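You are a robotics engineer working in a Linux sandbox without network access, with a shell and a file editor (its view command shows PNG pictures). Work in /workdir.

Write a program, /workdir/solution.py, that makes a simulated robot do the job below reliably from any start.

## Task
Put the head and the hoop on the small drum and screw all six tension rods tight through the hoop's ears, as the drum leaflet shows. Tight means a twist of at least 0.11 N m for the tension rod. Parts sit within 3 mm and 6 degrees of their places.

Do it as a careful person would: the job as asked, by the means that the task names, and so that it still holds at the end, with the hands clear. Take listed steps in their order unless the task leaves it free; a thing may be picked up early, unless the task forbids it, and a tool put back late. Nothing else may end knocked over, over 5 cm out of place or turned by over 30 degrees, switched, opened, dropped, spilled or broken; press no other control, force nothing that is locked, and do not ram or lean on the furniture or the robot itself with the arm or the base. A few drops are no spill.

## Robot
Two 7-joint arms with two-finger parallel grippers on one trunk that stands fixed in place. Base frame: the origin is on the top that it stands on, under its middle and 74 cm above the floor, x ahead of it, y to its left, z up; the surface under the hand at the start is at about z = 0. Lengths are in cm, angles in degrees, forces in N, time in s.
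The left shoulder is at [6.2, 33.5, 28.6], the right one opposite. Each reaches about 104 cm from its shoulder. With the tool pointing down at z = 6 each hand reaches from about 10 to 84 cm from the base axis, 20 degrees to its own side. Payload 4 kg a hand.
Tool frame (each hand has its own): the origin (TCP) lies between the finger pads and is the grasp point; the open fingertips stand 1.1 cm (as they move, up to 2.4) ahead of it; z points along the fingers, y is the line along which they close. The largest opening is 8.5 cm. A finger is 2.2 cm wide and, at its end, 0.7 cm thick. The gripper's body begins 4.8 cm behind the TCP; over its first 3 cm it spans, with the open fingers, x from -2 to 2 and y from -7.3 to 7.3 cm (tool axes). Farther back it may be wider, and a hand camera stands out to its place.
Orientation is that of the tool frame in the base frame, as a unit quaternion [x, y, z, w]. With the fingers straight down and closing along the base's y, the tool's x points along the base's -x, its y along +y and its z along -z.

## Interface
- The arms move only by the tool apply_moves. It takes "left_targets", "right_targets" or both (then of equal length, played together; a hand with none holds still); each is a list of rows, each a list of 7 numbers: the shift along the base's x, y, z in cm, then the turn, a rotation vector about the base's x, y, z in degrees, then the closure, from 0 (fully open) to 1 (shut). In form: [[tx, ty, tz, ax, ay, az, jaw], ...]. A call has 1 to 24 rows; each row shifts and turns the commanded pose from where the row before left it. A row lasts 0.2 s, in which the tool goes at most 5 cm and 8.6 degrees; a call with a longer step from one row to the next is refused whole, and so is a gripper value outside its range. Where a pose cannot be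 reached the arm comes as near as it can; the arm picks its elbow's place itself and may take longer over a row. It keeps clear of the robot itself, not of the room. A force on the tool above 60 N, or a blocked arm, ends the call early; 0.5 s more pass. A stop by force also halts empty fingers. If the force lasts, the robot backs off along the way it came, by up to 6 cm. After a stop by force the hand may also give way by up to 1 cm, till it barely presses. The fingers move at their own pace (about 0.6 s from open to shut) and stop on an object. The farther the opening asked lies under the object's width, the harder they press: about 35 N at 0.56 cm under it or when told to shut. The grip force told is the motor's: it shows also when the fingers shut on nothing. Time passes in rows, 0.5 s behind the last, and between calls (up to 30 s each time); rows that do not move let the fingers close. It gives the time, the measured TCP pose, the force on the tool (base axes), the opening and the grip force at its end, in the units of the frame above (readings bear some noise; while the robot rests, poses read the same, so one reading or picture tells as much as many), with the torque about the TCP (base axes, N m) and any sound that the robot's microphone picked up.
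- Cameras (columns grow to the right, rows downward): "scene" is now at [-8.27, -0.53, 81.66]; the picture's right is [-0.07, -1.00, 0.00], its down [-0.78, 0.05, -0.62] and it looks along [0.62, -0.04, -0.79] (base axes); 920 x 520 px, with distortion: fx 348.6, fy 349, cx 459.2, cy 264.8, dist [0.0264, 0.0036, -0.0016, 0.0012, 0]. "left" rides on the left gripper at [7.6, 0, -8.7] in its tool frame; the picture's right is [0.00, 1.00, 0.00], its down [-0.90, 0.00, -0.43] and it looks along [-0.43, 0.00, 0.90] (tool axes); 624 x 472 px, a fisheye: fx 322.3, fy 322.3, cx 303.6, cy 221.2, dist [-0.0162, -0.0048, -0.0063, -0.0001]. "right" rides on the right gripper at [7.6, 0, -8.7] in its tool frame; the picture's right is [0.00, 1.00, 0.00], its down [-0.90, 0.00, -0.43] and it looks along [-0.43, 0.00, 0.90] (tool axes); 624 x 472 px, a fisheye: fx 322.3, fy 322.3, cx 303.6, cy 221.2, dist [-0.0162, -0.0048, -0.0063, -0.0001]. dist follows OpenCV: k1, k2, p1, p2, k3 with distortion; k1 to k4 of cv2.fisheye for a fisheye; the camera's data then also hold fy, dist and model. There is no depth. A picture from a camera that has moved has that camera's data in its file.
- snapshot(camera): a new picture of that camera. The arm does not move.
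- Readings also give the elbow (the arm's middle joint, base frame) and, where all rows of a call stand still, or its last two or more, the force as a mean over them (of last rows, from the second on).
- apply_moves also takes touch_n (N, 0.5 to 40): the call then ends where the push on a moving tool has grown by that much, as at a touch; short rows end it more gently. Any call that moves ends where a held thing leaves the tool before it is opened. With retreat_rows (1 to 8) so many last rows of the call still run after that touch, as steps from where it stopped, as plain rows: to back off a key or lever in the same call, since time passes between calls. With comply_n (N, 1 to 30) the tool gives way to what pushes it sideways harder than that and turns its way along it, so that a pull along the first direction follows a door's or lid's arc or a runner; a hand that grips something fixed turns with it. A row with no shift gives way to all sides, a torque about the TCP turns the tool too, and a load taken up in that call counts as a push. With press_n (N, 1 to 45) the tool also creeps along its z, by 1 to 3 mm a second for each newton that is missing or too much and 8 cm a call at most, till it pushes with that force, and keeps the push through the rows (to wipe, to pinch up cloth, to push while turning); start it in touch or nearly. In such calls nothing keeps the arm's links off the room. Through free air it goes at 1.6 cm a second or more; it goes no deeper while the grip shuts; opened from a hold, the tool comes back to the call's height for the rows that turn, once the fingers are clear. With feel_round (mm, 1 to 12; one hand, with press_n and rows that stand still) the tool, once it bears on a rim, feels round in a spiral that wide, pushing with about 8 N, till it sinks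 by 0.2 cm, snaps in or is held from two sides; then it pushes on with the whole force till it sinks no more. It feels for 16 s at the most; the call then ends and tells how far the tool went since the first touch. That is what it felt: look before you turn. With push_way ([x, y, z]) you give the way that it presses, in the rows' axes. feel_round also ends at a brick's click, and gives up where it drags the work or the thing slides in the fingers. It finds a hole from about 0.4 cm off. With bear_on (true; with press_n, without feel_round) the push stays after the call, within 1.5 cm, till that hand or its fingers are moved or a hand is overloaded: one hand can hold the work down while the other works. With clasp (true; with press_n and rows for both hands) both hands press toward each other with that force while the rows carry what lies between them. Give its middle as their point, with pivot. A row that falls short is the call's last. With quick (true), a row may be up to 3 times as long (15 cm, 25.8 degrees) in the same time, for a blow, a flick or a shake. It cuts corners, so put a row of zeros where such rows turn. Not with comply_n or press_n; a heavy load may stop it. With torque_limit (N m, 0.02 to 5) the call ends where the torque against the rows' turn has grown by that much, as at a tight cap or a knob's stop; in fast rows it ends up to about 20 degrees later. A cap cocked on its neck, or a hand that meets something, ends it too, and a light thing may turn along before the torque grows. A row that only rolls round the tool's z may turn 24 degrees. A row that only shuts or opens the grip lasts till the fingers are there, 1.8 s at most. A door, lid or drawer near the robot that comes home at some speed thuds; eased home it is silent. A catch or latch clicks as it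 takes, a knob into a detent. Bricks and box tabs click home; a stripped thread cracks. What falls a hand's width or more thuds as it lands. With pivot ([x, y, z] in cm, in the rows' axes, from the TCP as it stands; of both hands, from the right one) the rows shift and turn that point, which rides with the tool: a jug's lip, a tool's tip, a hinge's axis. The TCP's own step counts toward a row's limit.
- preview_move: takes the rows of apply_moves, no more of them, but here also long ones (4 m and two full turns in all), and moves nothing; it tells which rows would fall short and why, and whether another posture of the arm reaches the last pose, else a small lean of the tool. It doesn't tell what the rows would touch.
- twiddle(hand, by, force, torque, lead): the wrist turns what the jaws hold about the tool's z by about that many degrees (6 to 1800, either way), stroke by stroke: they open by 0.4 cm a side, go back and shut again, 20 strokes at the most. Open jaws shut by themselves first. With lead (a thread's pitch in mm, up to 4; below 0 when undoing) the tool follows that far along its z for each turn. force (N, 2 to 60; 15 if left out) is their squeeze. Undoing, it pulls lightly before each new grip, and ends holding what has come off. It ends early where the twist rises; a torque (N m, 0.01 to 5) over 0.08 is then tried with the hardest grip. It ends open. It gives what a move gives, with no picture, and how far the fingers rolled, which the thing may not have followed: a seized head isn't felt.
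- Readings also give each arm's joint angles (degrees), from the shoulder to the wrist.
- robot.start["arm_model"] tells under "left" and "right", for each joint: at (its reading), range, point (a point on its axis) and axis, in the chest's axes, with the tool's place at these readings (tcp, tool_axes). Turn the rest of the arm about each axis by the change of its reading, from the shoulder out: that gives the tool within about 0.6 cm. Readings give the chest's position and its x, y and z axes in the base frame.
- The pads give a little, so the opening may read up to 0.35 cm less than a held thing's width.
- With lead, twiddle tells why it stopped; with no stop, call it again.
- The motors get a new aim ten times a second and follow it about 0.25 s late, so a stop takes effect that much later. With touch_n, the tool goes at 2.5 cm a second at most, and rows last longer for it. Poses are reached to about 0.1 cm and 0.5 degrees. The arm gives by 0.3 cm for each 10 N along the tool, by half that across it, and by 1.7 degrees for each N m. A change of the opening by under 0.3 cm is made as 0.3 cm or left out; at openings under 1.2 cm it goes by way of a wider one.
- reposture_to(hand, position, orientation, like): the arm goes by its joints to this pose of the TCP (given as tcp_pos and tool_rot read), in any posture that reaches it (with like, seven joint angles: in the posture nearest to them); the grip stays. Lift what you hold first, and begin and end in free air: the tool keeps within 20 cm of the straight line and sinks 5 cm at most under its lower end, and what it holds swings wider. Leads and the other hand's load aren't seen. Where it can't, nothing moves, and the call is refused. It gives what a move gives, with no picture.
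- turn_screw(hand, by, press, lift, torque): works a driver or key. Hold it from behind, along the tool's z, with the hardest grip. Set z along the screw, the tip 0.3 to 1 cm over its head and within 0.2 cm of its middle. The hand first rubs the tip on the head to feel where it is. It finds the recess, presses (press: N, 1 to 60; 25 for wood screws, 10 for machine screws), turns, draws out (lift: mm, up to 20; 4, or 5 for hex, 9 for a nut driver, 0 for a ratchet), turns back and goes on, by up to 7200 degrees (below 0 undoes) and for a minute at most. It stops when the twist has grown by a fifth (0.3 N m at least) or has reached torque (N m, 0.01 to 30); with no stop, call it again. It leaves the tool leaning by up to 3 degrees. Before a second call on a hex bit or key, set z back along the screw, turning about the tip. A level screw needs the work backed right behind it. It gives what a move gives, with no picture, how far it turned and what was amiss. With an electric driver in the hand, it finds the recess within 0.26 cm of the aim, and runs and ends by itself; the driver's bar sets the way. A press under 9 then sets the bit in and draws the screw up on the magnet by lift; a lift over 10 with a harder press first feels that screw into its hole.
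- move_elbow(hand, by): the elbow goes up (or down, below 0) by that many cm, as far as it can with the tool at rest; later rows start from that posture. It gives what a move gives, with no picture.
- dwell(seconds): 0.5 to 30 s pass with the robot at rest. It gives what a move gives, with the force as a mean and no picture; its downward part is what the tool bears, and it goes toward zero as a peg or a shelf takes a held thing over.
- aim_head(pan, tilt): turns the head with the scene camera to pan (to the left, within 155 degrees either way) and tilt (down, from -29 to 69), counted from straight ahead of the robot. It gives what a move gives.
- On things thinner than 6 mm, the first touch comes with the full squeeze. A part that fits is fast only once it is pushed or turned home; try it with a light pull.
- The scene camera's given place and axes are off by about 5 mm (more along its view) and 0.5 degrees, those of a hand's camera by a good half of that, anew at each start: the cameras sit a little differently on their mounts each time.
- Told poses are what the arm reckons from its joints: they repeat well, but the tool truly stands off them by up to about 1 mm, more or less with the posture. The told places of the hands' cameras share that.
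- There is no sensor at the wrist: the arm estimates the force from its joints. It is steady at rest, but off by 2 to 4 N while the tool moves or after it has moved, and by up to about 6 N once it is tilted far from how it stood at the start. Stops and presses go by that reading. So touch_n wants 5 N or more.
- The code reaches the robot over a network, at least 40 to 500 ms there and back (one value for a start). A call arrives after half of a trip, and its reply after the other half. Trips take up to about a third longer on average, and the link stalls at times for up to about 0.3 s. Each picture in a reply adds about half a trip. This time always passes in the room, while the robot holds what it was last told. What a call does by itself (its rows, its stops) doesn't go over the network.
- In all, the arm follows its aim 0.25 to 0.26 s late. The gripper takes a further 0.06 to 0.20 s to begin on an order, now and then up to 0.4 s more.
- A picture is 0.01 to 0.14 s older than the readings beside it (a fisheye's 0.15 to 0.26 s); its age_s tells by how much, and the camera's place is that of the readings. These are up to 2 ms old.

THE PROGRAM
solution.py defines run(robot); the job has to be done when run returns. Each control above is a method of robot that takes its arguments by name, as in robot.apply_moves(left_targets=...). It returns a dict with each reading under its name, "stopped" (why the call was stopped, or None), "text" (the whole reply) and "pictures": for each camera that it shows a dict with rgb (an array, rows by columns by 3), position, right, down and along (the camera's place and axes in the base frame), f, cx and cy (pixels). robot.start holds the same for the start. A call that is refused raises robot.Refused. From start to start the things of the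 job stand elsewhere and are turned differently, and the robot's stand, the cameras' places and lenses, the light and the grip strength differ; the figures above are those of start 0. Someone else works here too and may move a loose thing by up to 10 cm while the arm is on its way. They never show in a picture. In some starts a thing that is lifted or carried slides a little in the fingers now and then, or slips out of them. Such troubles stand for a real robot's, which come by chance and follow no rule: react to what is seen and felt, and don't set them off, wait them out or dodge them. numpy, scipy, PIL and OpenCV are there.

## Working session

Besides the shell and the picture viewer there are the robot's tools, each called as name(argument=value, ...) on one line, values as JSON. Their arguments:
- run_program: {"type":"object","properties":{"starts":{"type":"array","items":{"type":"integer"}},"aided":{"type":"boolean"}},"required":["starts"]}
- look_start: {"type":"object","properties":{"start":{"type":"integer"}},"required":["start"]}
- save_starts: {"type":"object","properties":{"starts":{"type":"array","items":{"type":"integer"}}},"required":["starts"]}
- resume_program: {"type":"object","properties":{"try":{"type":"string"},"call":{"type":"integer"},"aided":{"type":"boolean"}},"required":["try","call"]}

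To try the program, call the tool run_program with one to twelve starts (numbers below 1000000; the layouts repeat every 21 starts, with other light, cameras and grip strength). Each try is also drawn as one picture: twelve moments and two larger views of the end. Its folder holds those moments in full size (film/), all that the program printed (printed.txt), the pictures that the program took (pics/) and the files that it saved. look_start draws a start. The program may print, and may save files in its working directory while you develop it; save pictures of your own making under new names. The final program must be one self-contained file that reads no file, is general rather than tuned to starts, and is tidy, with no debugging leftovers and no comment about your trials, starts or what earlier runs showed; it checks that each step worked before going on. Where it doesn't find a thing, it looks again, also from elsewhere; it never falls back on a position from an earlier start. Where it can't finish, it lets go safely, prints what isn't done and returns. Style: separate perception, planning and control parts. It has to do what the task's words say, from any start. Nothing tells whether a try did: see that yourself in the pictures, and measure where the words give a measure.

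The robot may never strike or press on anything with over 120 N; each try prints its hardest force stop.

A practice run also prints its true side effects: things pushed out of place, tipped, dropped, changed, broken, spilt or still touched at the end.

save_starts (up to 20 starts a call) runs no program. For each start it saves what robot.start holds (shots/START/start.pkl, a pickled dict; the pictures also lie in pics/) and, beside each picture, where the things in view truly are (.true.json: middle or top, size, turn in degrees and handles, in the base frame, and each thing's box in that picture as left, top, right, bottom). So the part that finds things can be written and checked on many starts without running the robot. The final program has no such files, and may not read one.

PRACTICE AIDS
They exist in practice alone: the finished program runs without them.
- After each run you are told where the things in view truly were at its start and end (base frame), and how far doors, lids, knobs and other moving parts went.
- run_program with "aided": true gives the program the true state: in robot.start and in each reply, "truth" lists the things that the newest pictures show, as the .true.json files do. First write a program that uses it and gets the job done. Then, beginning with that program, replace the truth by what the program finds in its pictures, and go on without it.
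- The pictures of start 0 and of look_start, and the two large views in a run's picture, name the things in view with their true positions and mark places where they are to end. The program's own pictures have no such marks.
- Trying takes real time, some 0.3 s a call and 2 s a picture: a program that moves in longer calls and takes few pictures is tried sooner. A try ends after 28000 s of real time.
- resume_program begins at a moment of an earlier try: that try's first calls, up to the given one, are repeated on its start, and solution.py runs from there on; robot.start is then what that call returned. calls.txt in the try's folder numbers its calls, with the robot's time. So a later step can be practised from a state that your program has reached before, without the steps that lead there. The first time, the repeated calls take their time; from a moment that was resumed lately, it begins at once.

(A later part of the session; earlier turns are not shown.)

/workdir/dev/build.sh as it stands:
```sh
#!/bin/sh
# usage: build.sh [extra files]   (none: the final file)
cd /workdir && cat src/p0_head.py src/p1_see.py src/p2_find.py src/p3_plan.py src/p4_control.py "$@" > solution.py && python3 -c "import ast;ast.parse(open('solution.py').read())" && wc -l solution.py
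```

run_program(starts=[7,12,14], aided=true)

```text
start 7: the program ran to its end; ended at 1420 s after 780 calls; force stops 0; side effects: none; picture: runs/028_start7/film.png
truly, at the start (base frame, cm): drum head middle [42.0, -32.0, 4.5], turned 90.0 degrees; drum hoop middle [42.0, 19.0, 2.1], turned 90.0 degrees; tension rod middle [58.8, -21.5, 4.7], turned -180.0 degrees; tension rod middle [58.8, -28.0, 4.7], turned -180.0 degrees; tension rod middle [58.8, -34.5, 4.7], turned -180.0 degrees; tension rod middle [58.8, 8.5, 4.7], turned -180.0 degrees; tension rod middle [58.8, 15.0, 4.7], turned -180.0 degrees; tension rod middle [58.8, 21.5, 4.7], turned -180.0 degrees; small drum shell middle [45.0, -6.5, 5.3], turned 90.0 degrees; small drum tray middle [47.0, -6.5, 2.5], turned 90.0 degrees; reel deck zero button middle [54.2, -72.5, 15.4], slid to -0.0 (shut 0.0, open 0.2); reel deck stop button middle [58.4, -72.5, 15.4], slid to -0.0 (shut 0.0, open 0.2); reel deck play button middle [62.6, -72.5, 15.4], slid to -0.0 (shut 0.0, open 0.2); reel deck wind button middle [66.8, -72.5, 15.4], slid to -0.0 (shut 0.0, open 0.2); reel deck rewind button middle [71.0, -72.5, 15.4], slid to -0.0 (shut 0.0, open 0.2); drum leaflet middle [16.4, -1.6, 13.3], turned 92.0 degrees
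truly, at the end (base frame, cm): drum head middle [45.1, -6.4, 9.0], turned 83.0 degrees; drum hoop middle [45.1, -6.5, 10.1], turned 83.0 degrees; tension rod middle [53.7, -2.9, 9.6], turned -97.0 degrees; tension rod middle [43.9, -15.7, 9.6], turned 83.0 degrees; tension rod middle [52.5, -12.1, 9.6], turned 83.0 degrees; tension rod middle [37.7, -0.9, 9.6], turned -97.0 degrees; tension rod middle [46.2, 2.7, 9.6], turned -97.0 degrees; tension rod middle [36.5, -10.1, 9.6], turned -97.0 degrees; small drum shell middle [45.1, -6.5, 5.3], turned 83.0 degrees; small drum tray middle [47.0, -6.5, 2.5], turned 90.0 degrees; drum leaflet middle [16.4, -1.6, 13.3], turned 92.0 degrees; reel deck zero button middle [54.2, -72.5, 15.4], slid to -0.0 (shut 0.0, open 0.2)
truly, parts that move: reel deck zero button slides from 0 (shut) to 2 (open) mm: -0 at the start, -0 to -0 on the way, -0 at the end; reel deck stop button slides from 0 (shut) to 2 (open) mm: -0 at the start, -0 to -0 on the way, -0 at the end; reel deck play button slides from 0 (shut) to 2 (open) mm: -0 at the start, -0 to -0 on the way, -0 at the end; reel deck wind button slides from 0 (shut) to 2 (open) mm: -0 at the start, -0 to -0 on the way, -0 at the end; reel deck rewind button slides from 0 (shut) to 2 (open) mm: -0 at the start, -0 to -0 on the way, -0 at the end
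Rod 1 is tight: it has borne 0.46 N m.
Trouble while screwing in rod 2: dropped on purpose
Rod 2 is tight: it has borne 0.40 N m.
Trouble while screwing in rod 3: dropped on purpose
Rod 3 is tight: it has borne 0.48 N m.
Rod 4 is tight: it has borne 0.61 N m.
Rod 5 is tight: it has borne 0.43 N m.
Trouble while screwing in rod 6: dropped on purpose
Rod 6 is tight: it has borne 0.58 N m.
The drum is assembled.

start 12: the program ran to its end; ended at 1808 s after 875 calls; force stops 0; side effects: none; picture: runs/028_start12/film.png
truly, at the start (base frame, cm): drum head middle [47.0, -27.0, 4.5], turned 90.0 degrees; drum hoop middle [47.0, 24.0, 2.1], turned 90.0 degrees; tension rod middle [63.8, -16.5, 4.7], turned -180.0 degrees; tension rod middle [63.8, -23.0, 4.7], turned -180.0 degrees; tension rod middle [63.8, -29.5, 4.7], turned -180.0 degrees; tension rod middle [63.8, 13.5, 4.7], turned -180.0 degrees; tension rod middle [63.8, 20.0, 4.7], turned -180.0 degrees; tension rod middle [63.8, 26.5, 4.7], turned -180.0 degrees; small drum shell middle [50.0, -1.5, 5.3], turned 90.0 degrees; small drum tray middle [52.0, -1.5, 2.5], turned 90.0 degrees; drum leaflet middle [24.0, -8.6, 13.3], turned 89.0 degrees; reel deck zero button middle [59.2, -67.5, 15.4], slid to -0.0 (shut 0.0, open 0.2)
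truly, at the end (base frame, cm): drum head middle [50.0, -1.5, 9.0], turned 82.0 degrees; drum hoop middle [50.0, -1.4, 10.1], turned 82.0 degrees; tension rod middle [48.7, -10.7, 9.6], turned 82.0 degrees; tension rod middle [41.4, -4.9, 9.6], turned 82.0 degrees; tension rod middle [42.7, 4.3, 9.6], turned 82.0 degrees; tension rod middle [51.3, 7.7, 9.6], turned -98.0 degrees; tension rod middle [57.3, -7.2, 9.6], turned 82.0 degrees; tension rod middle [58.6, 2.0, 9.6], turned -99.0 degrees; small drum shell middle [50.0, -1.5, 5.3], turned 82.0 degrees; small drum tray middle [52.0, -1.5, 2.5], turned 90.0 degrees; drum leaflet middle [23.5, -8.8, 13.3], turned 90.0 degrees; reel deck zero button middle [59.2, -67.5, 15.4], slid to -0.0 (shut 0.0, open 0.2)
truly, parts that move: reel deck zero button slides from 0 (shut) to 2 (open) mm: -0 at the start, -0 to -0 on the way, -0 at the end; reel deck stop button slides from 0 (shut) to 2 (open) mm: -0 at the start, -0 to -0 on the way, -0 at the end; reel deck play button slides from 0 (shut) to 2 (open) mm: -0 at the start, -0 to -0 on the way, -0 at the end; reel deck wind button slides from 0 (shut) to 2 (open) mm: -0 at the start, -0 to -0 on the way, -0 at the end; reel deck rewind button slides from 0 (shut) to 2 (open) mm: -0 at the start, -0 to -0 on the way, -0 at the end
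Trouble while putting the hoop on: the hoop is not where it was seen
Rod 1 is tight: it has borne 0.59 N m.
Trouble while screwing in rod 2: dropped on purpose
Rod 2 is tight: it has borne 0.43 N m.
Trouble while screwing in rod 3: dropped on purpose
Rod 3 is tight: it has borne 0.52 N m.
Rod 4 is tight: it has borne 0.54 N m.
Rod 5 is tight: it has borne 0.57 N m.
Trouble while screwing in rod 6: dropped on purpose
Trouble while screwing in rod 6: no rod is to be seen
Trouble while picking up a fallen rod: the fingers have missed the rod
Rod 6 is tight: it has borne 0.66 N m.
The drum is assembled.

start 14: the program ran to its end; ended at 1610 s after 873 calls; force stops 0; side effects: none; picture: runs/028_start14/film.png
truly, at the start (base frame, cm): drum head middle [47.0, -37.0, 4.5], turned 90.0 degrees; drum hoop middle [47.0, 14.0, 2.1], turned 90.0 degrees; tension rod middle [63.8, -26.5, 4.7], turned -180.0 degrees; tension rod middle [63.8, -33.0, 4.7], turned -180.0 degrees; tension rod middle [63.8, -39.5, 4.7], turned -180.0 degrees; tension rod middle [63.8, 3.5, 4.7], turned -180.0 degrees; tension rod middle [63.8, 10.0, 4.7], turned -180.0 degrees; tension rod middle [63.8, 16.5, 4.7], turned -180.0 degrees; small drum shell middle [50.0, -11.5, 5.3], turned 90.0 degrees; small drum tray middle [52.0, -11.5, 2.5], turned 90.0 degrees; reel deck zero button middle [59.2, -77.5, 15.4], slid to -0.0 (shut 0.0, open 0.2); drum leaflet middle [20.5, -0.2, 13.3], turned 82.0 degrees; reel deck stop button middle [63.4, -77.5, 15.4], slid to -0.0 (shut 0.0, open 0.2); reel deck play button middle [67.6, -77.5, 15.4], slid to -0.0 (shut 0.0, open 0.2); reel deck wind button middle [71.8, -77.5, 15.4], slid to -0.0 (shut 0.0, open 0.2)
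truly, at the end (base frame, cm): drum head middle [50.2, -11.6, 9.0], turned 84.0 degrees; drum hoop middle [50.2, -11.5, 10.1], turned 84.0 degrees; tension rod middle [58.6, -7.7, 9.6], turned -96.0 degrees; tension rod middle [49.3, -20.8, 9.6], turned 84.0 degrees; tension rod middle [57.7, -17.0, 9.6], turned 84.0 degrees; tension rod middle [51.1, -2.3, 9.6], turned -96.0 degrees; tension rod middle [41.7, -15.4, 9.6], turned 84.0 degrees; tension rod middle [42.6, -6.1, 9.6], turned -96.0 degrees; small drum shell middle [50.2, -11.6, 5.3], turned 84.0 degrees; small drum tray middle [52.0, -11.5, 2.5], turned 90.0 degrees; drum leaflet middle [20.5, -0.2, 13.3], turned 82.0 degrees; reel deck zero button middle [59.2, -77.5, 15.4], slid to -0.0 (shut 0.0, open 0.2)
truly, parts that move: reel deck zero button slides from 0 (shut) to 2 (open) mm: -0 at the start, -0 to -0 on the way, -0 at the end; reel deck stop button slides from 0 (shut) to 2 (open) mm: -0 at the start, -0 to -0 on the way, -0 at the end; reel deck play button slides from 0 (shut) to 2 (open) mm: -0 at the start, -0 to -0 on the way, -0 at the end; reel deck wind button slides from 0 (shut) to 2 (open) mm: -0 at the start, -0 to -0 on the way, -0 at the end; reel deck rewind button slides from 0 (shut) to 2 (open) mm: -0 at the start, -0 to -0 on the way, -0 at the end
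Rod 1 is tight: it has borne 0.45 N m.
Trouble while screwing in rod 2: dropped on purpose
Rod 2 is tight: it has borne 0.46 N m.
Trouble while screwing in rod 3: dropped on purpose
Rod 3 is tight: it has borne 0.65 N m.
Rod 4 is tight: it has borne 0.63 N m.
Rod 5 is tight: it has borne 0.50 N m.
Trouble while screwing in rod 6: no rod is to be seen
Trouble while screwing in rod 6: dropped on purpose
Rod 6 is tight: it has borne 0.56 N m.
The drum is assembled.
```

```bash
cd /workdir && grep -n "SAY" runs/028_start14/log.txt | cut -c1-150; n=$(grep -n "Rod 5 is tight" runs/028_start14/log.txt | cut -d: -f1); sed -n "$n,+60p" runs/028_start14/log.txt | grep -E "LOOK|FIT|SAY|LOOSE|TARGET" | cut -c1-230
```

```text
337:  309.9 SAY Rod 1 is tight: it has borne 0.45 N m.
360:SAY DROP head right [ 50.38 -15.32  21.58]
363:  328.3 SAY Trouble while screwing in rod 2: dropped on purpose
450:    SAY OFFER moved [-0.04  0.39 -0.25] [-1.46 -2.39 -1.42] found 0.66
455:SAY WINGERR [0.04 0.06 0.01] 48 [179.73   0.17  47.94]
612:  585.4 SAY Rod 2 is tight: it has borne 0.46 N m.
634:SAY DROP low left [54.42  5.96 21.62]
638:  601.7 SAY Trouble while screwing in rod 3: dropped on purpose
860:  812.3 SAY Rod 3 is tight: it has borne 0.65 N m.
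1058:  996.3 SAY Rod 4 is tight: it has borne 0.63 N m.
1232: 1169.3 SAY Rod 5 is tight: it has borne 0.50 N m.
1257: 1187.5 SAY Trouble while screwing in rod 6: no rod is to be seen
1337:    SAY OFFER moved [-0.03 -0.13  0.07] [ 4.88  6.18 -3.42] found 0.69
1342:SAY WINGERR [ 0.11 -0.08  0.07] 45 [-179.21    0.13  -43.18]
1357:SAY DROP low right [ 42.49 -16.54  21.64]
1360: 1307.2 SAY Trouble while screwing in rod 6: dropped on purpose
1449:    SAY OFFER moved [ 0.01  0.01 -0.14] [6.69 1.46 5.24] found 0.78
1454:SAY WINGERR [-0.04  0.11  0.06] 34 [180.54  -0.97  33.54]
1612: 1597.2 SAY Rod 6 is tight: it has borne 0.56 N m.
1637: 1609.5 SAY The drum is assembled.
 1169.3 SAY Rod 5 is tight: it has borne 0.50 N m.
 1173.6 LOOK 77 FitRod.pick_up.find.overviews right [ 53.05 -35.72  29.07]
 1174.9 LOOK 78 FitRod.pick_up.find.overviews left [53.15 12.27 29.05]
 1177.8 LOOK 79 FitRod.pick_up.find.overviews right [ 52.   -19.93  32.99]
 1179.0 LOOK 80 FitRod.pick_up.find.overviews left [52.01 20.02 32.95]
 1182.0 LOOK 81 FitRod.pick_up.find.overviews right [ 57.97 -33.98  33.03]
 1183.2 LOOK 82 FitRod.pick_up.find.overviews left [58.02 34.01 33.  ]
 1186.3 LOOK 83 FitRod.pick_up.find.overviews right [ 45.01 -16.03  32.97]
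 1187.5 LOOK 84 FitRod.pick_up.find.overviews left [44.97 16.03 32.95]
 1187.5 SAY Trouble while screwing in rod 6: no rod is to be seen
 1193.4 LOOK 85 FitRod.look_again.find_drum.find.overviews right [ 53.09 -35.62  29.04]
    FIT find_drum 0.2s 85 hoop [ 50.2  -11.53  11.1   24.54   0.     0.  ] ear 41/44 eye 33/72 flange 49/54 top 226/259 ERR [ 0.   -0.03 -0.05] yaw -0.5 tilt 0
 1197.8 LOOK 86 FitRod.look_again.find_drum.look_down right [ 48.87 -14.67  22.85]
    FIT follow 0.2s 86 hoop [ 50.22 -11.57  11.13 -35.4   -0.07   0.13] ear 29/29 eye 9/9 flange 13/13 top 232/234 ERR [ 0.02 -0.08 -0.02] yaw -0.4 tilt 0
 1200.0 LOOK 87 FitRod.look_again.find_stray.look_down right [ 48.81 -14.69  22.79]
 1204.1 LOOK 88 FitRod.look_again.find_stray.overviews right [ 53.46 -35.61  29.02]
 1205.2 LOOK 89 FitRod.look_again.find_stray.overviews left [53.4  12.21 29.02]
 1208.8 LOOK 90 FitRod.look_again.find_stray.overviews right [ 52.01 -20.14  33.03]
 1210.0 LOOK 91 FitRod.look_again.find_stray.overviews left [52.02 19.98 33.  ]
 1213.2 LOOK 92 FitRod.look_again.find_stray.overviews right [ 57.95 -33.95  32.95]
 1214.5 LOOK 93 FitRod.look_again.find_stray.overviews left [58.04 33.95 33.1 ]
```

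```bash
cd /workdir && grep -n -E "SAY|TARGET|STOP .*(force|push)" runs/028_start12/log.txt | grep -v "as was asked" | cut -c1-170
```

```text
142:  138.5 SAY Trouble while putting the hoop on: the hoop is not where it was seen
357:  345.0 SAY Rod 1 is tight: it has borne 0.59 N m.
382:SAY DROP ear right [ 50.09 -10.73  18.17]
385:  366.2 SAY Trouble while screwing in rod 2: dropped on purpose
535:  527.9 SAY Rod 2 is tight: it has borne 0.43 N m.
557:SAY DROP rack left [63.87 20.42 13.43]
560:  544.6 SAY Trouble while screwing in rod 3: dropped on purpose
619:    TARGET [63.98 14.46  2.5 ] ('lean 94', 'heading -94')
643:    SAY OFFER moved [ 0.03 -0.06 -0.02] [ 0.68 -1.52 -0.68] found 0.71
648:SAY WINGERR [-0.01  0.05  0.14] 46 [-182.22   -2.27  -45.2 ]
811:  820.4 SAY Rod 3 is tight: it has borne 0.52 N m.
997: 1003.0 SAY Rod 4 is tight: it has borne 0.54 N m.
1164: 1171.7 SAY Rod 5 is tight: it has borne 0.57 N m.
1185:SAY DROP path right [38.33 -2.77 21.49]
1189: 1191.9 SAY Trouble while screwing in rod 6: dropped on purpose
1240:    TARGET [40.85  1.43 12.  ] None
1248:    TARGET [41.55  5.44 12.  ] None
1256:    TARGET [35.72  0.75  2.5 ] None
1282: 1327.9 SAY Trouble while screwing in rod 6: no rod is to be seen
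1333:    TARGET [40.87  1.47 12.  ] None
1343:    TARGET [39.33 -3.43 12.  ] None
1353:    TARGET [42.72  6.49 12.  ] None
1361:    TARGET [35.62  0.46  2.5 ] ('lean 104', 'heading 133')
1377: 1503.5 SAY Trouble while picking up a fallen rod: the fingers have missed the rod
1390:    TARGET [35.89 -0.49  1.05] ('lean 76', 'heading 130')
1423:    TARGET [ 55.09 -20.28   2.  ] ('lean 76', 'heading 88')
1451:    SAY OFFER moved [0.05 0.01 0.  ] [-0.46 -2.98 -0.33] found 0.73
1456:SAY WINGERR [ 0.   -0.03  0.14] 40 [267.99 -41.12   1.28]
1611: 1793.8 SAY Rod 6 is tight: it has borne 0.66 N m.
1636: 1807.6 SAY The drum is assembled.
```

View /workdir/runs/028_start12/film.png

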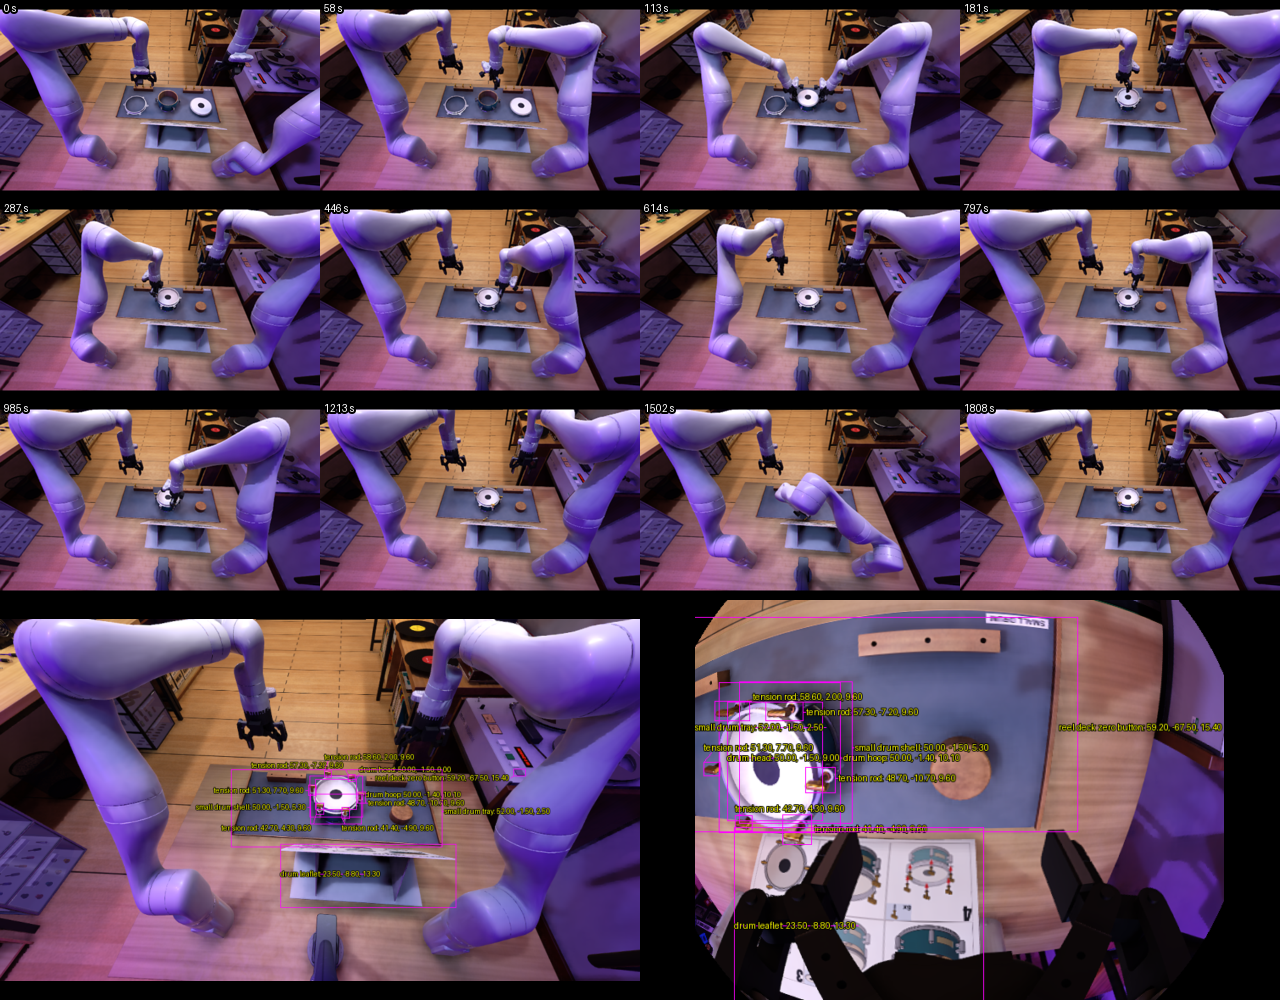

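```bash
cd /workdir && sed -n 1362,1425p runs/028_start12/log.txt | grep -v FIT | sed -e 's/FitRod.fetch.//' | cut -c1-220; cat dev/leaf.png >/dev/null; ls runs/028_start12/film
```

```text
 1488.3 FetchStray.lift_across.come_near.approach left 10  P [53.04, 22.53, 29.02] A 179.9 0.1 -0.0 F [-1.6, -0.8, -0.6] T [0.2, -0.13, -0.02] w 8.51 J7 -19.5 E [24.0, 34.0, 66.0]
    OFF left [-0.05 -0.09  0.02]
 1490.9 FetchStray.lift_across.come_near.approach right 8  P [37.11, -0.14, 21.58] A 132.7 0.3 0.0 F [-0.2, -1.2, 0.5] T [0.13, -0.03, -0.14] w 2.0 J7 -82.7 E [14.0, -17.0, 66.0]
    OFF right [ 0.01 -0.   -0.02]
 1496.4 FetchStray.lift_across.come_near right 24 {'touch_n': 10} P [37.1, -0.19, 9.93] A 132.6 18.4 9.3 F [0.7, 0.5, -1.0] T [-0.16, 0.13, 0.07] w 2.0 J7 -96.8 E [15.0, -5.0, 58.0]
 1498.6 FetchStray.lift_across.come_near right 7 {'touch_n': 10} P [37.13, -0.16, 6.55] A 132.8 24.0 12.3 F [-0.8, 1.0, 0.2] T [-0.16, 0.0, 0.07] w 2.0 J7 -100.9 E [14.0, -1.0, 55.0]
    OFF right [ 0.03 -0.02 -0.02]
 1501.3 FetchStray.lift_across right 15 {'touch_n': 8} P [37.4, -1.41, 5.02] A 132.8 24.1 11.8 F [-1.2, 0.9, 1.5] T [-0.07, 0.01, -0.13] w 2.0 J7 -100.5 E [15.0, -1.0, 54.0]
    STOP stopped in row 10 (right hand): the force on the tool changed by as much as was asked; the commanded pose now lies on the row's line, as far along as the tool got
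    OFF right [-0.03 -0.04  0.03]
 1502.2 FetchStray.lift_across right 1  P [37.4, -1.44, 5.14] A 132.8 24.1 11.9 F [-1.0, 0.8, 1.3] T [-0.08, 0.0, -0.17] w 2.0 J7 -100.5 E [15.0, -1.0, 54.0]
    OFF right [-0.03 -0.07  0.05]
 1503.5 FetchStray.lift_across right 1  P [37.41, -1.43, 5.14] A 132.3 24.1 11.9 F [-0.1, 1.0, 1.1] T [-0.03, 0.05, -0.19] w 0.0 J7 -100.7 E [15.0, -1.0, 54.0]
    OFF right [-0.02 -0.06  0.05]
 1503.5 SAY Trouble while picking up a fallen rod: the fingers have missed the rod
 1504.8 recover right 1  P [37.35, -1.51, 5.08] A 132.3 24.1 11.8 F [-2.0, -0.6, 0.4] T [0.0, -0.01, -0.1] w 3.76 J7 -100.8 E [15.0, -1.0, 54.0]
    OFF right [-0.08 -0.14 -0.01]
 1507.3 recover.rise right 9  P [37.43, -1.52, 21.68] A 132.4 -0.1 0.0 F [-0.4, -0.2, -1.8] T [0.08, 0.07, -0.18] w 3.81 J7 -81.7 E [15.0, -18.0, 67.0]
    OFF right [ 0.   -0.15  0.08]
 1510.3 FetchStray.look_again.stray_near.approach right 8  P [29.9, -5.84, 15.39] A -180.0 0.1 0.0 F [0.4, -0.1, 0.3] T [0.16, 0.16, 0.07] w 8.51 J7 -42.4 E [14.0, -22.0, 68.0]
    OFF right [-0.02 -0.02  0.04]
 1511.5 LOOK 110 FetchStray.look_again.stray_near right [29.9  -5.85 15.38]
 1512.7 FetchStray.look_again.stray_near.approach left 1  P [53.04, 25.11, 28.97] A 179.9 0.1 -0.0 F [-1.3, -2.6, -1.7] T [0.49, -0.22, 0.08] w 8.51 J7 -16.3 E [24.0, 34.0, 67.0]
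    OFF left [-0.05 -0.05 -0.03]
 1514.8 FetchStray.look_again.stray_near.approach right 7  P [30.58, 5.17, 15.3] A -180.0 0.0 0.1 F [0.5, 0.2, 0.7] T [-0.07, 0.09, 0.11] w 8.51 J7 -50.4 E [15.0, -15.0, 65.0]
    OFF right [-0.03  0.01 -0.05]
 1516.0 LOOK 111 FetchStray.look_again.stray_near right [30.59  5.15 15.35]
    TARGET [35.89 -0.49  1.05] ('lean 76', 'heading 130')
 1539.8 FetchStray.move_aside.lift_across.come_near.approach right 9  P [34.8, 2.7, 21.66] A 129.8 -0.0 -0.1 F [-0.5, 1.3, 1.2] T [-0.21, 0.05, -0.18] w 3.85 J7 -90.3 E [14.0, -16.0, 66.0]
    OFF right [ 0.02 -0.    0.06]
 1545.2 FetchStray.move_aside.lift_across.come_near right 24 {'touch_n': 10} P [34.8, 2.69, 9.87] A 129.9 9.9 10.0 F [-0.2, 1.6, 0.9] T [-0.26, 0.09, -0.07] w 3.85 J7 -94.8 E [16.0, -6.0, 59.0]
 1546.9 FetchStray.move_aside.lift_across.come_near right 5 {'touch_n': 10} P [34.78, 2.7, 7.41] A 129.8 11.8 11.9 F [-1.0, 0.7, 0.1] T [0.05, -0.2, 0.07] w 3.85 J7 -96.2 E [17.0, -4.0, 57.0]
    OFF right [-0.   -0.    0.02]
 1550.3 FetchStray.move_aside.lift_across right 14 {'touch_n': 8} P [34.83, 1.77, 3.9] A 129.8 11.9 11.9 F [1.8, 2.0, 4.6] T [-0.23, -0.05, 0.13] w 3.85 J7 -95.4 E [18.0, -3.0, 55.0]
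    OFF right [ 0.14 -0.06  0.28]
 1551.6 FetchStray.move_aside.lift_across right 1  P [34.61, 1.83, 3.65] A 129.7 11.7 12.2 F [0.0, 1.8, -0.4] T [-0.12, 0.04, -0.02] w 0.79 J7 -95.3 E [18.0, -3.0, 55.0]
    OFF right [-0.08 -0.    0.03]
 1553.1 FetchStray.move_aside.lift_across right 4 {'touch_n': 10} P [34.68, 1.79, 5.68] A 129.8 11.7 12.2 F [0.3, 1.1, -1.4] T [0.07, -0.02, -0.25] w 0.79 J7 -95.4 E [17.0, -3.0, 56.0]
    OFF right [-0.01 -0.04  0.06]
 1555.3 FetchStray.move_aside.lift_across.rise right 8  P [34.67, 1.79, 21.59] A 129.8 -0.2 0.2 F [1.1, 1.3, -1.0] T [-0.11, 0.13, -0.03] w 0.79 J7 -89.5 E [14.0, -17.0, 67.0]
    OFF right [-0.02 -0.04 -0.01]
 1556.2 FetchStray.move_aside.recover.approach left 1  P [53.07, 22.58, 29.01] A 179.9 0.1 -0.1 F [-1.5, -1.5, -1.0] T [0.29, -0.02, 0.05] w 8.51 J7 -19.4 E [24.0, 33.0, 66.0]
    OFF left [-0.02 -0.04  0.01]
 1558.4 FetchStray.move_aside.recover.approach right 8  P [55.04, -18.42, 21.52] A 90.2 -0.3 -0.0 F [0.3, 0.6, 0.2] T [0.07, 0.13, -0.09] w 0.79 J7 -88.6 E [25.0, -19.0, 63.0]
    OFF right [-0.05 -0.04 -0.08]
 1563.9 FetchStray.move_aside.recover right 24 {'touch_n': 10} P [55.03, -18.39, 9.75] A 90.4 7.7 7.9 F [-0.3, 1.6, -0.9] T [-0.12, 0.04, 0.13] w 0.79 J7 -91.6 E [32.0, -14.0, 56.0]
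 1567.2 FetchStray.move_aside.recover right 13 {'touch_n': 10} P [55.12, -18.41, 4.65] A 89.9 11.3 11.5 F [-1.1, 1.6, 1.5] T [-0.22, -0.1, 0.03] w 0.79 J7 -94.3 E [35.0, -12.0, 51.0]
    STOP stopped in row 13 (right hand): the force on the tool changed by as much as was asked; the commanded pose now lies on the row's line, as far along as the tool got
    OFF right [ 0.03 -0.03 -0.  ]
 1568.4 FetchStray.move_aside.recover right 1  P [55.1, -18.39, 4.61] A 90.0 11.4 12.0 F [-0.2, 1.5, 0.1] T [-0.15, -0.01, 0.06] w 3.81 J7 -94.3 E [35.0, -12.0, 51.0]
    OFF right [ 0.01 -0.01 -0.04]
 1570.9 FetchStray.move_aside.recover.rise right 9  P [55.09, -18.35, 21.59] A 89.9 0.6 0.5 F [0.6, -1.1, -1.2] T [0.4, 0.11, -0.16] w 3.81 J7 -90.2 E [26.0, -19.0, 63.0]
    OFF right [-0.    0.03 -0.01]
 1574.3 FetchStray.move_aside.look_again.stray_near.approach right 14  P [57.89, -21.29, 16.29] A -180.0 0.5 0.8 F [-0.4, -0.2, 0.2] T [0.23, -0.14, -0.13] w 8.51 J7 -6.0 E [30.0, -24.0, 62.0]
    OFF right [-0.03 -0.   -0.01]
 1575.5 LOOK 112 FetchStray.move_aside.look_again.stray_near right [ 57.88 -21.29  16.28]
 1577.9 FetchStray.move_aside.look_again.stray_near.approach right 7  P [47.26, -24.14, 16.32] A -180.0 0.1 0.2 F [0.9, -0.5, 0.9] T [0.28, 0.17, 0.1] w 8.51 J7 -5.6 E [23.0, -27.0, 67.0]
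    OFF right [-0.02 -0.04  0.02]
 1579.0 LOOK 113 FetchStray.move_aside.look_again.stray_near right [ 47.26 -24.15  16.3 ]
    TARGET [ 55.09 -20.28   2.  ] ('lean 76', 'heading 88')
 1601.8 FetchStray.lift_across.come_near.approach right 14  P [54.21, -23.84, 21.63] A 88.2 -0.0 -0.2 F [0.3, -0.9, 1.0] T [0.22, 0.01, -0.01] w 1.96 J7 -86.0 E [25.0, -22.0, 64.0]
00_0s.png
01_58s.png
02_113s.png
03_181s.png
04_287s.png
05_446s.png
06_614s.png
07_797s.png
08_985s.png
09_1213s.png
10_1502s.png
11_1808s.png
```

```bash
cd /workdir && dev/build.sh && python3 dev/unused.py && python3 dev/mock.py 0 2>&1 | tail -3; grep -c "development only" solution.py; md5sum solution.py
```

```text
1826 solution.py
once: []
attrs never read: set()
long: []
1827
0
07be0d4d6cbb4c0d33309ed98ac6bc46  solution.py
```

```bash
cd /workdir && sed -n 1,12p dev/mock.py | cut -c1-160; tail -15 dev/mock.py | cut -c1-160; timeout 500 python3 dev/mock.py 3 2>&1 | tail -8 | cut -c1-200
```

```text
"""Exercises the control flow with a kinematic robot and stubbed perception; injects random troubles."""
import sys,os,pickle,random,glob,io,contextlib,traceback
os.chdir('/tmp'); src=''.join(open('/workdir/src/%s.py'%f).read() for f in ('p0_head','p1_see','p2_find','p3_plan','p4_control'))
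open('/tmp/mock_src.py','w').write(src); exec(compile(src,'/tmp/mock_src.py','exec'))
START=pickle.load(open('/workdir/shots/0/start.pkl','rb')); P=0
def bad(k=1): return random.random()<P*k
def good(p):
    p=copy.copy(p); ok=not bad(); p.match={t:(40,40 if ok else 0) for g in p.shape.proof for t in g}; return p
def follow(view,guess,*a,**k):
    p=good(guess)
    if bad(): p.pose=p.pose+np.random.normal(0,1,6)*[.3,.3,.3,1,2,2]
    return p
            if bad(0.01): return s.read('blocked')
            if 'touch_n' in k and bad(0.1): return s.read('the force on the tool changed by as much as was asked')
            if 'torque_limit' in k and bad(0.1): return s.read('the torque grew by the amount asked')
        return s.read()
from collections import Counter
C=Counter()
for seed in range(int(sys.argv[1])):
    random.seed(seed); np.random.seed(seed); P=0 if seed==0 else random.choice([.01,.03,.1]); m=Mock(); out=io.StringIO()
    try:
        with contextlib.redirect_stdout(out): run(m)
    except Exception: print(seed,out.getvalue()[-600:]); traceback.print_exc(); break
    if seed==0: print('calls',m.calls,out.getvalue())
    C.update(l[:110] for l in out.getvalue().split('\n') if l)
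    if any(w<1 for w in m.w.values()): C['ENDED SHUT']+=1
for k,v in C.most_common(int(sys.argv[2]) if len(sys.argv)>2 else 12): print(v,k)
3 Rod 3 is tight: it has borne 0.70 N m.
3 Rod 4 is tight: it has borne 0.70 N m.
3 Rod 5 is tight: it has borne 0.70 N m.
3 Rod 6 is tight: it has borne 0.70 N m.
3 The drum is assembled.
1 Trouble while putting the hoop on: the hoop is not where it was seen
1 Trouble while screwing in rod 4: blocked
1 Trouble while screwing in rod 6: blocked
```

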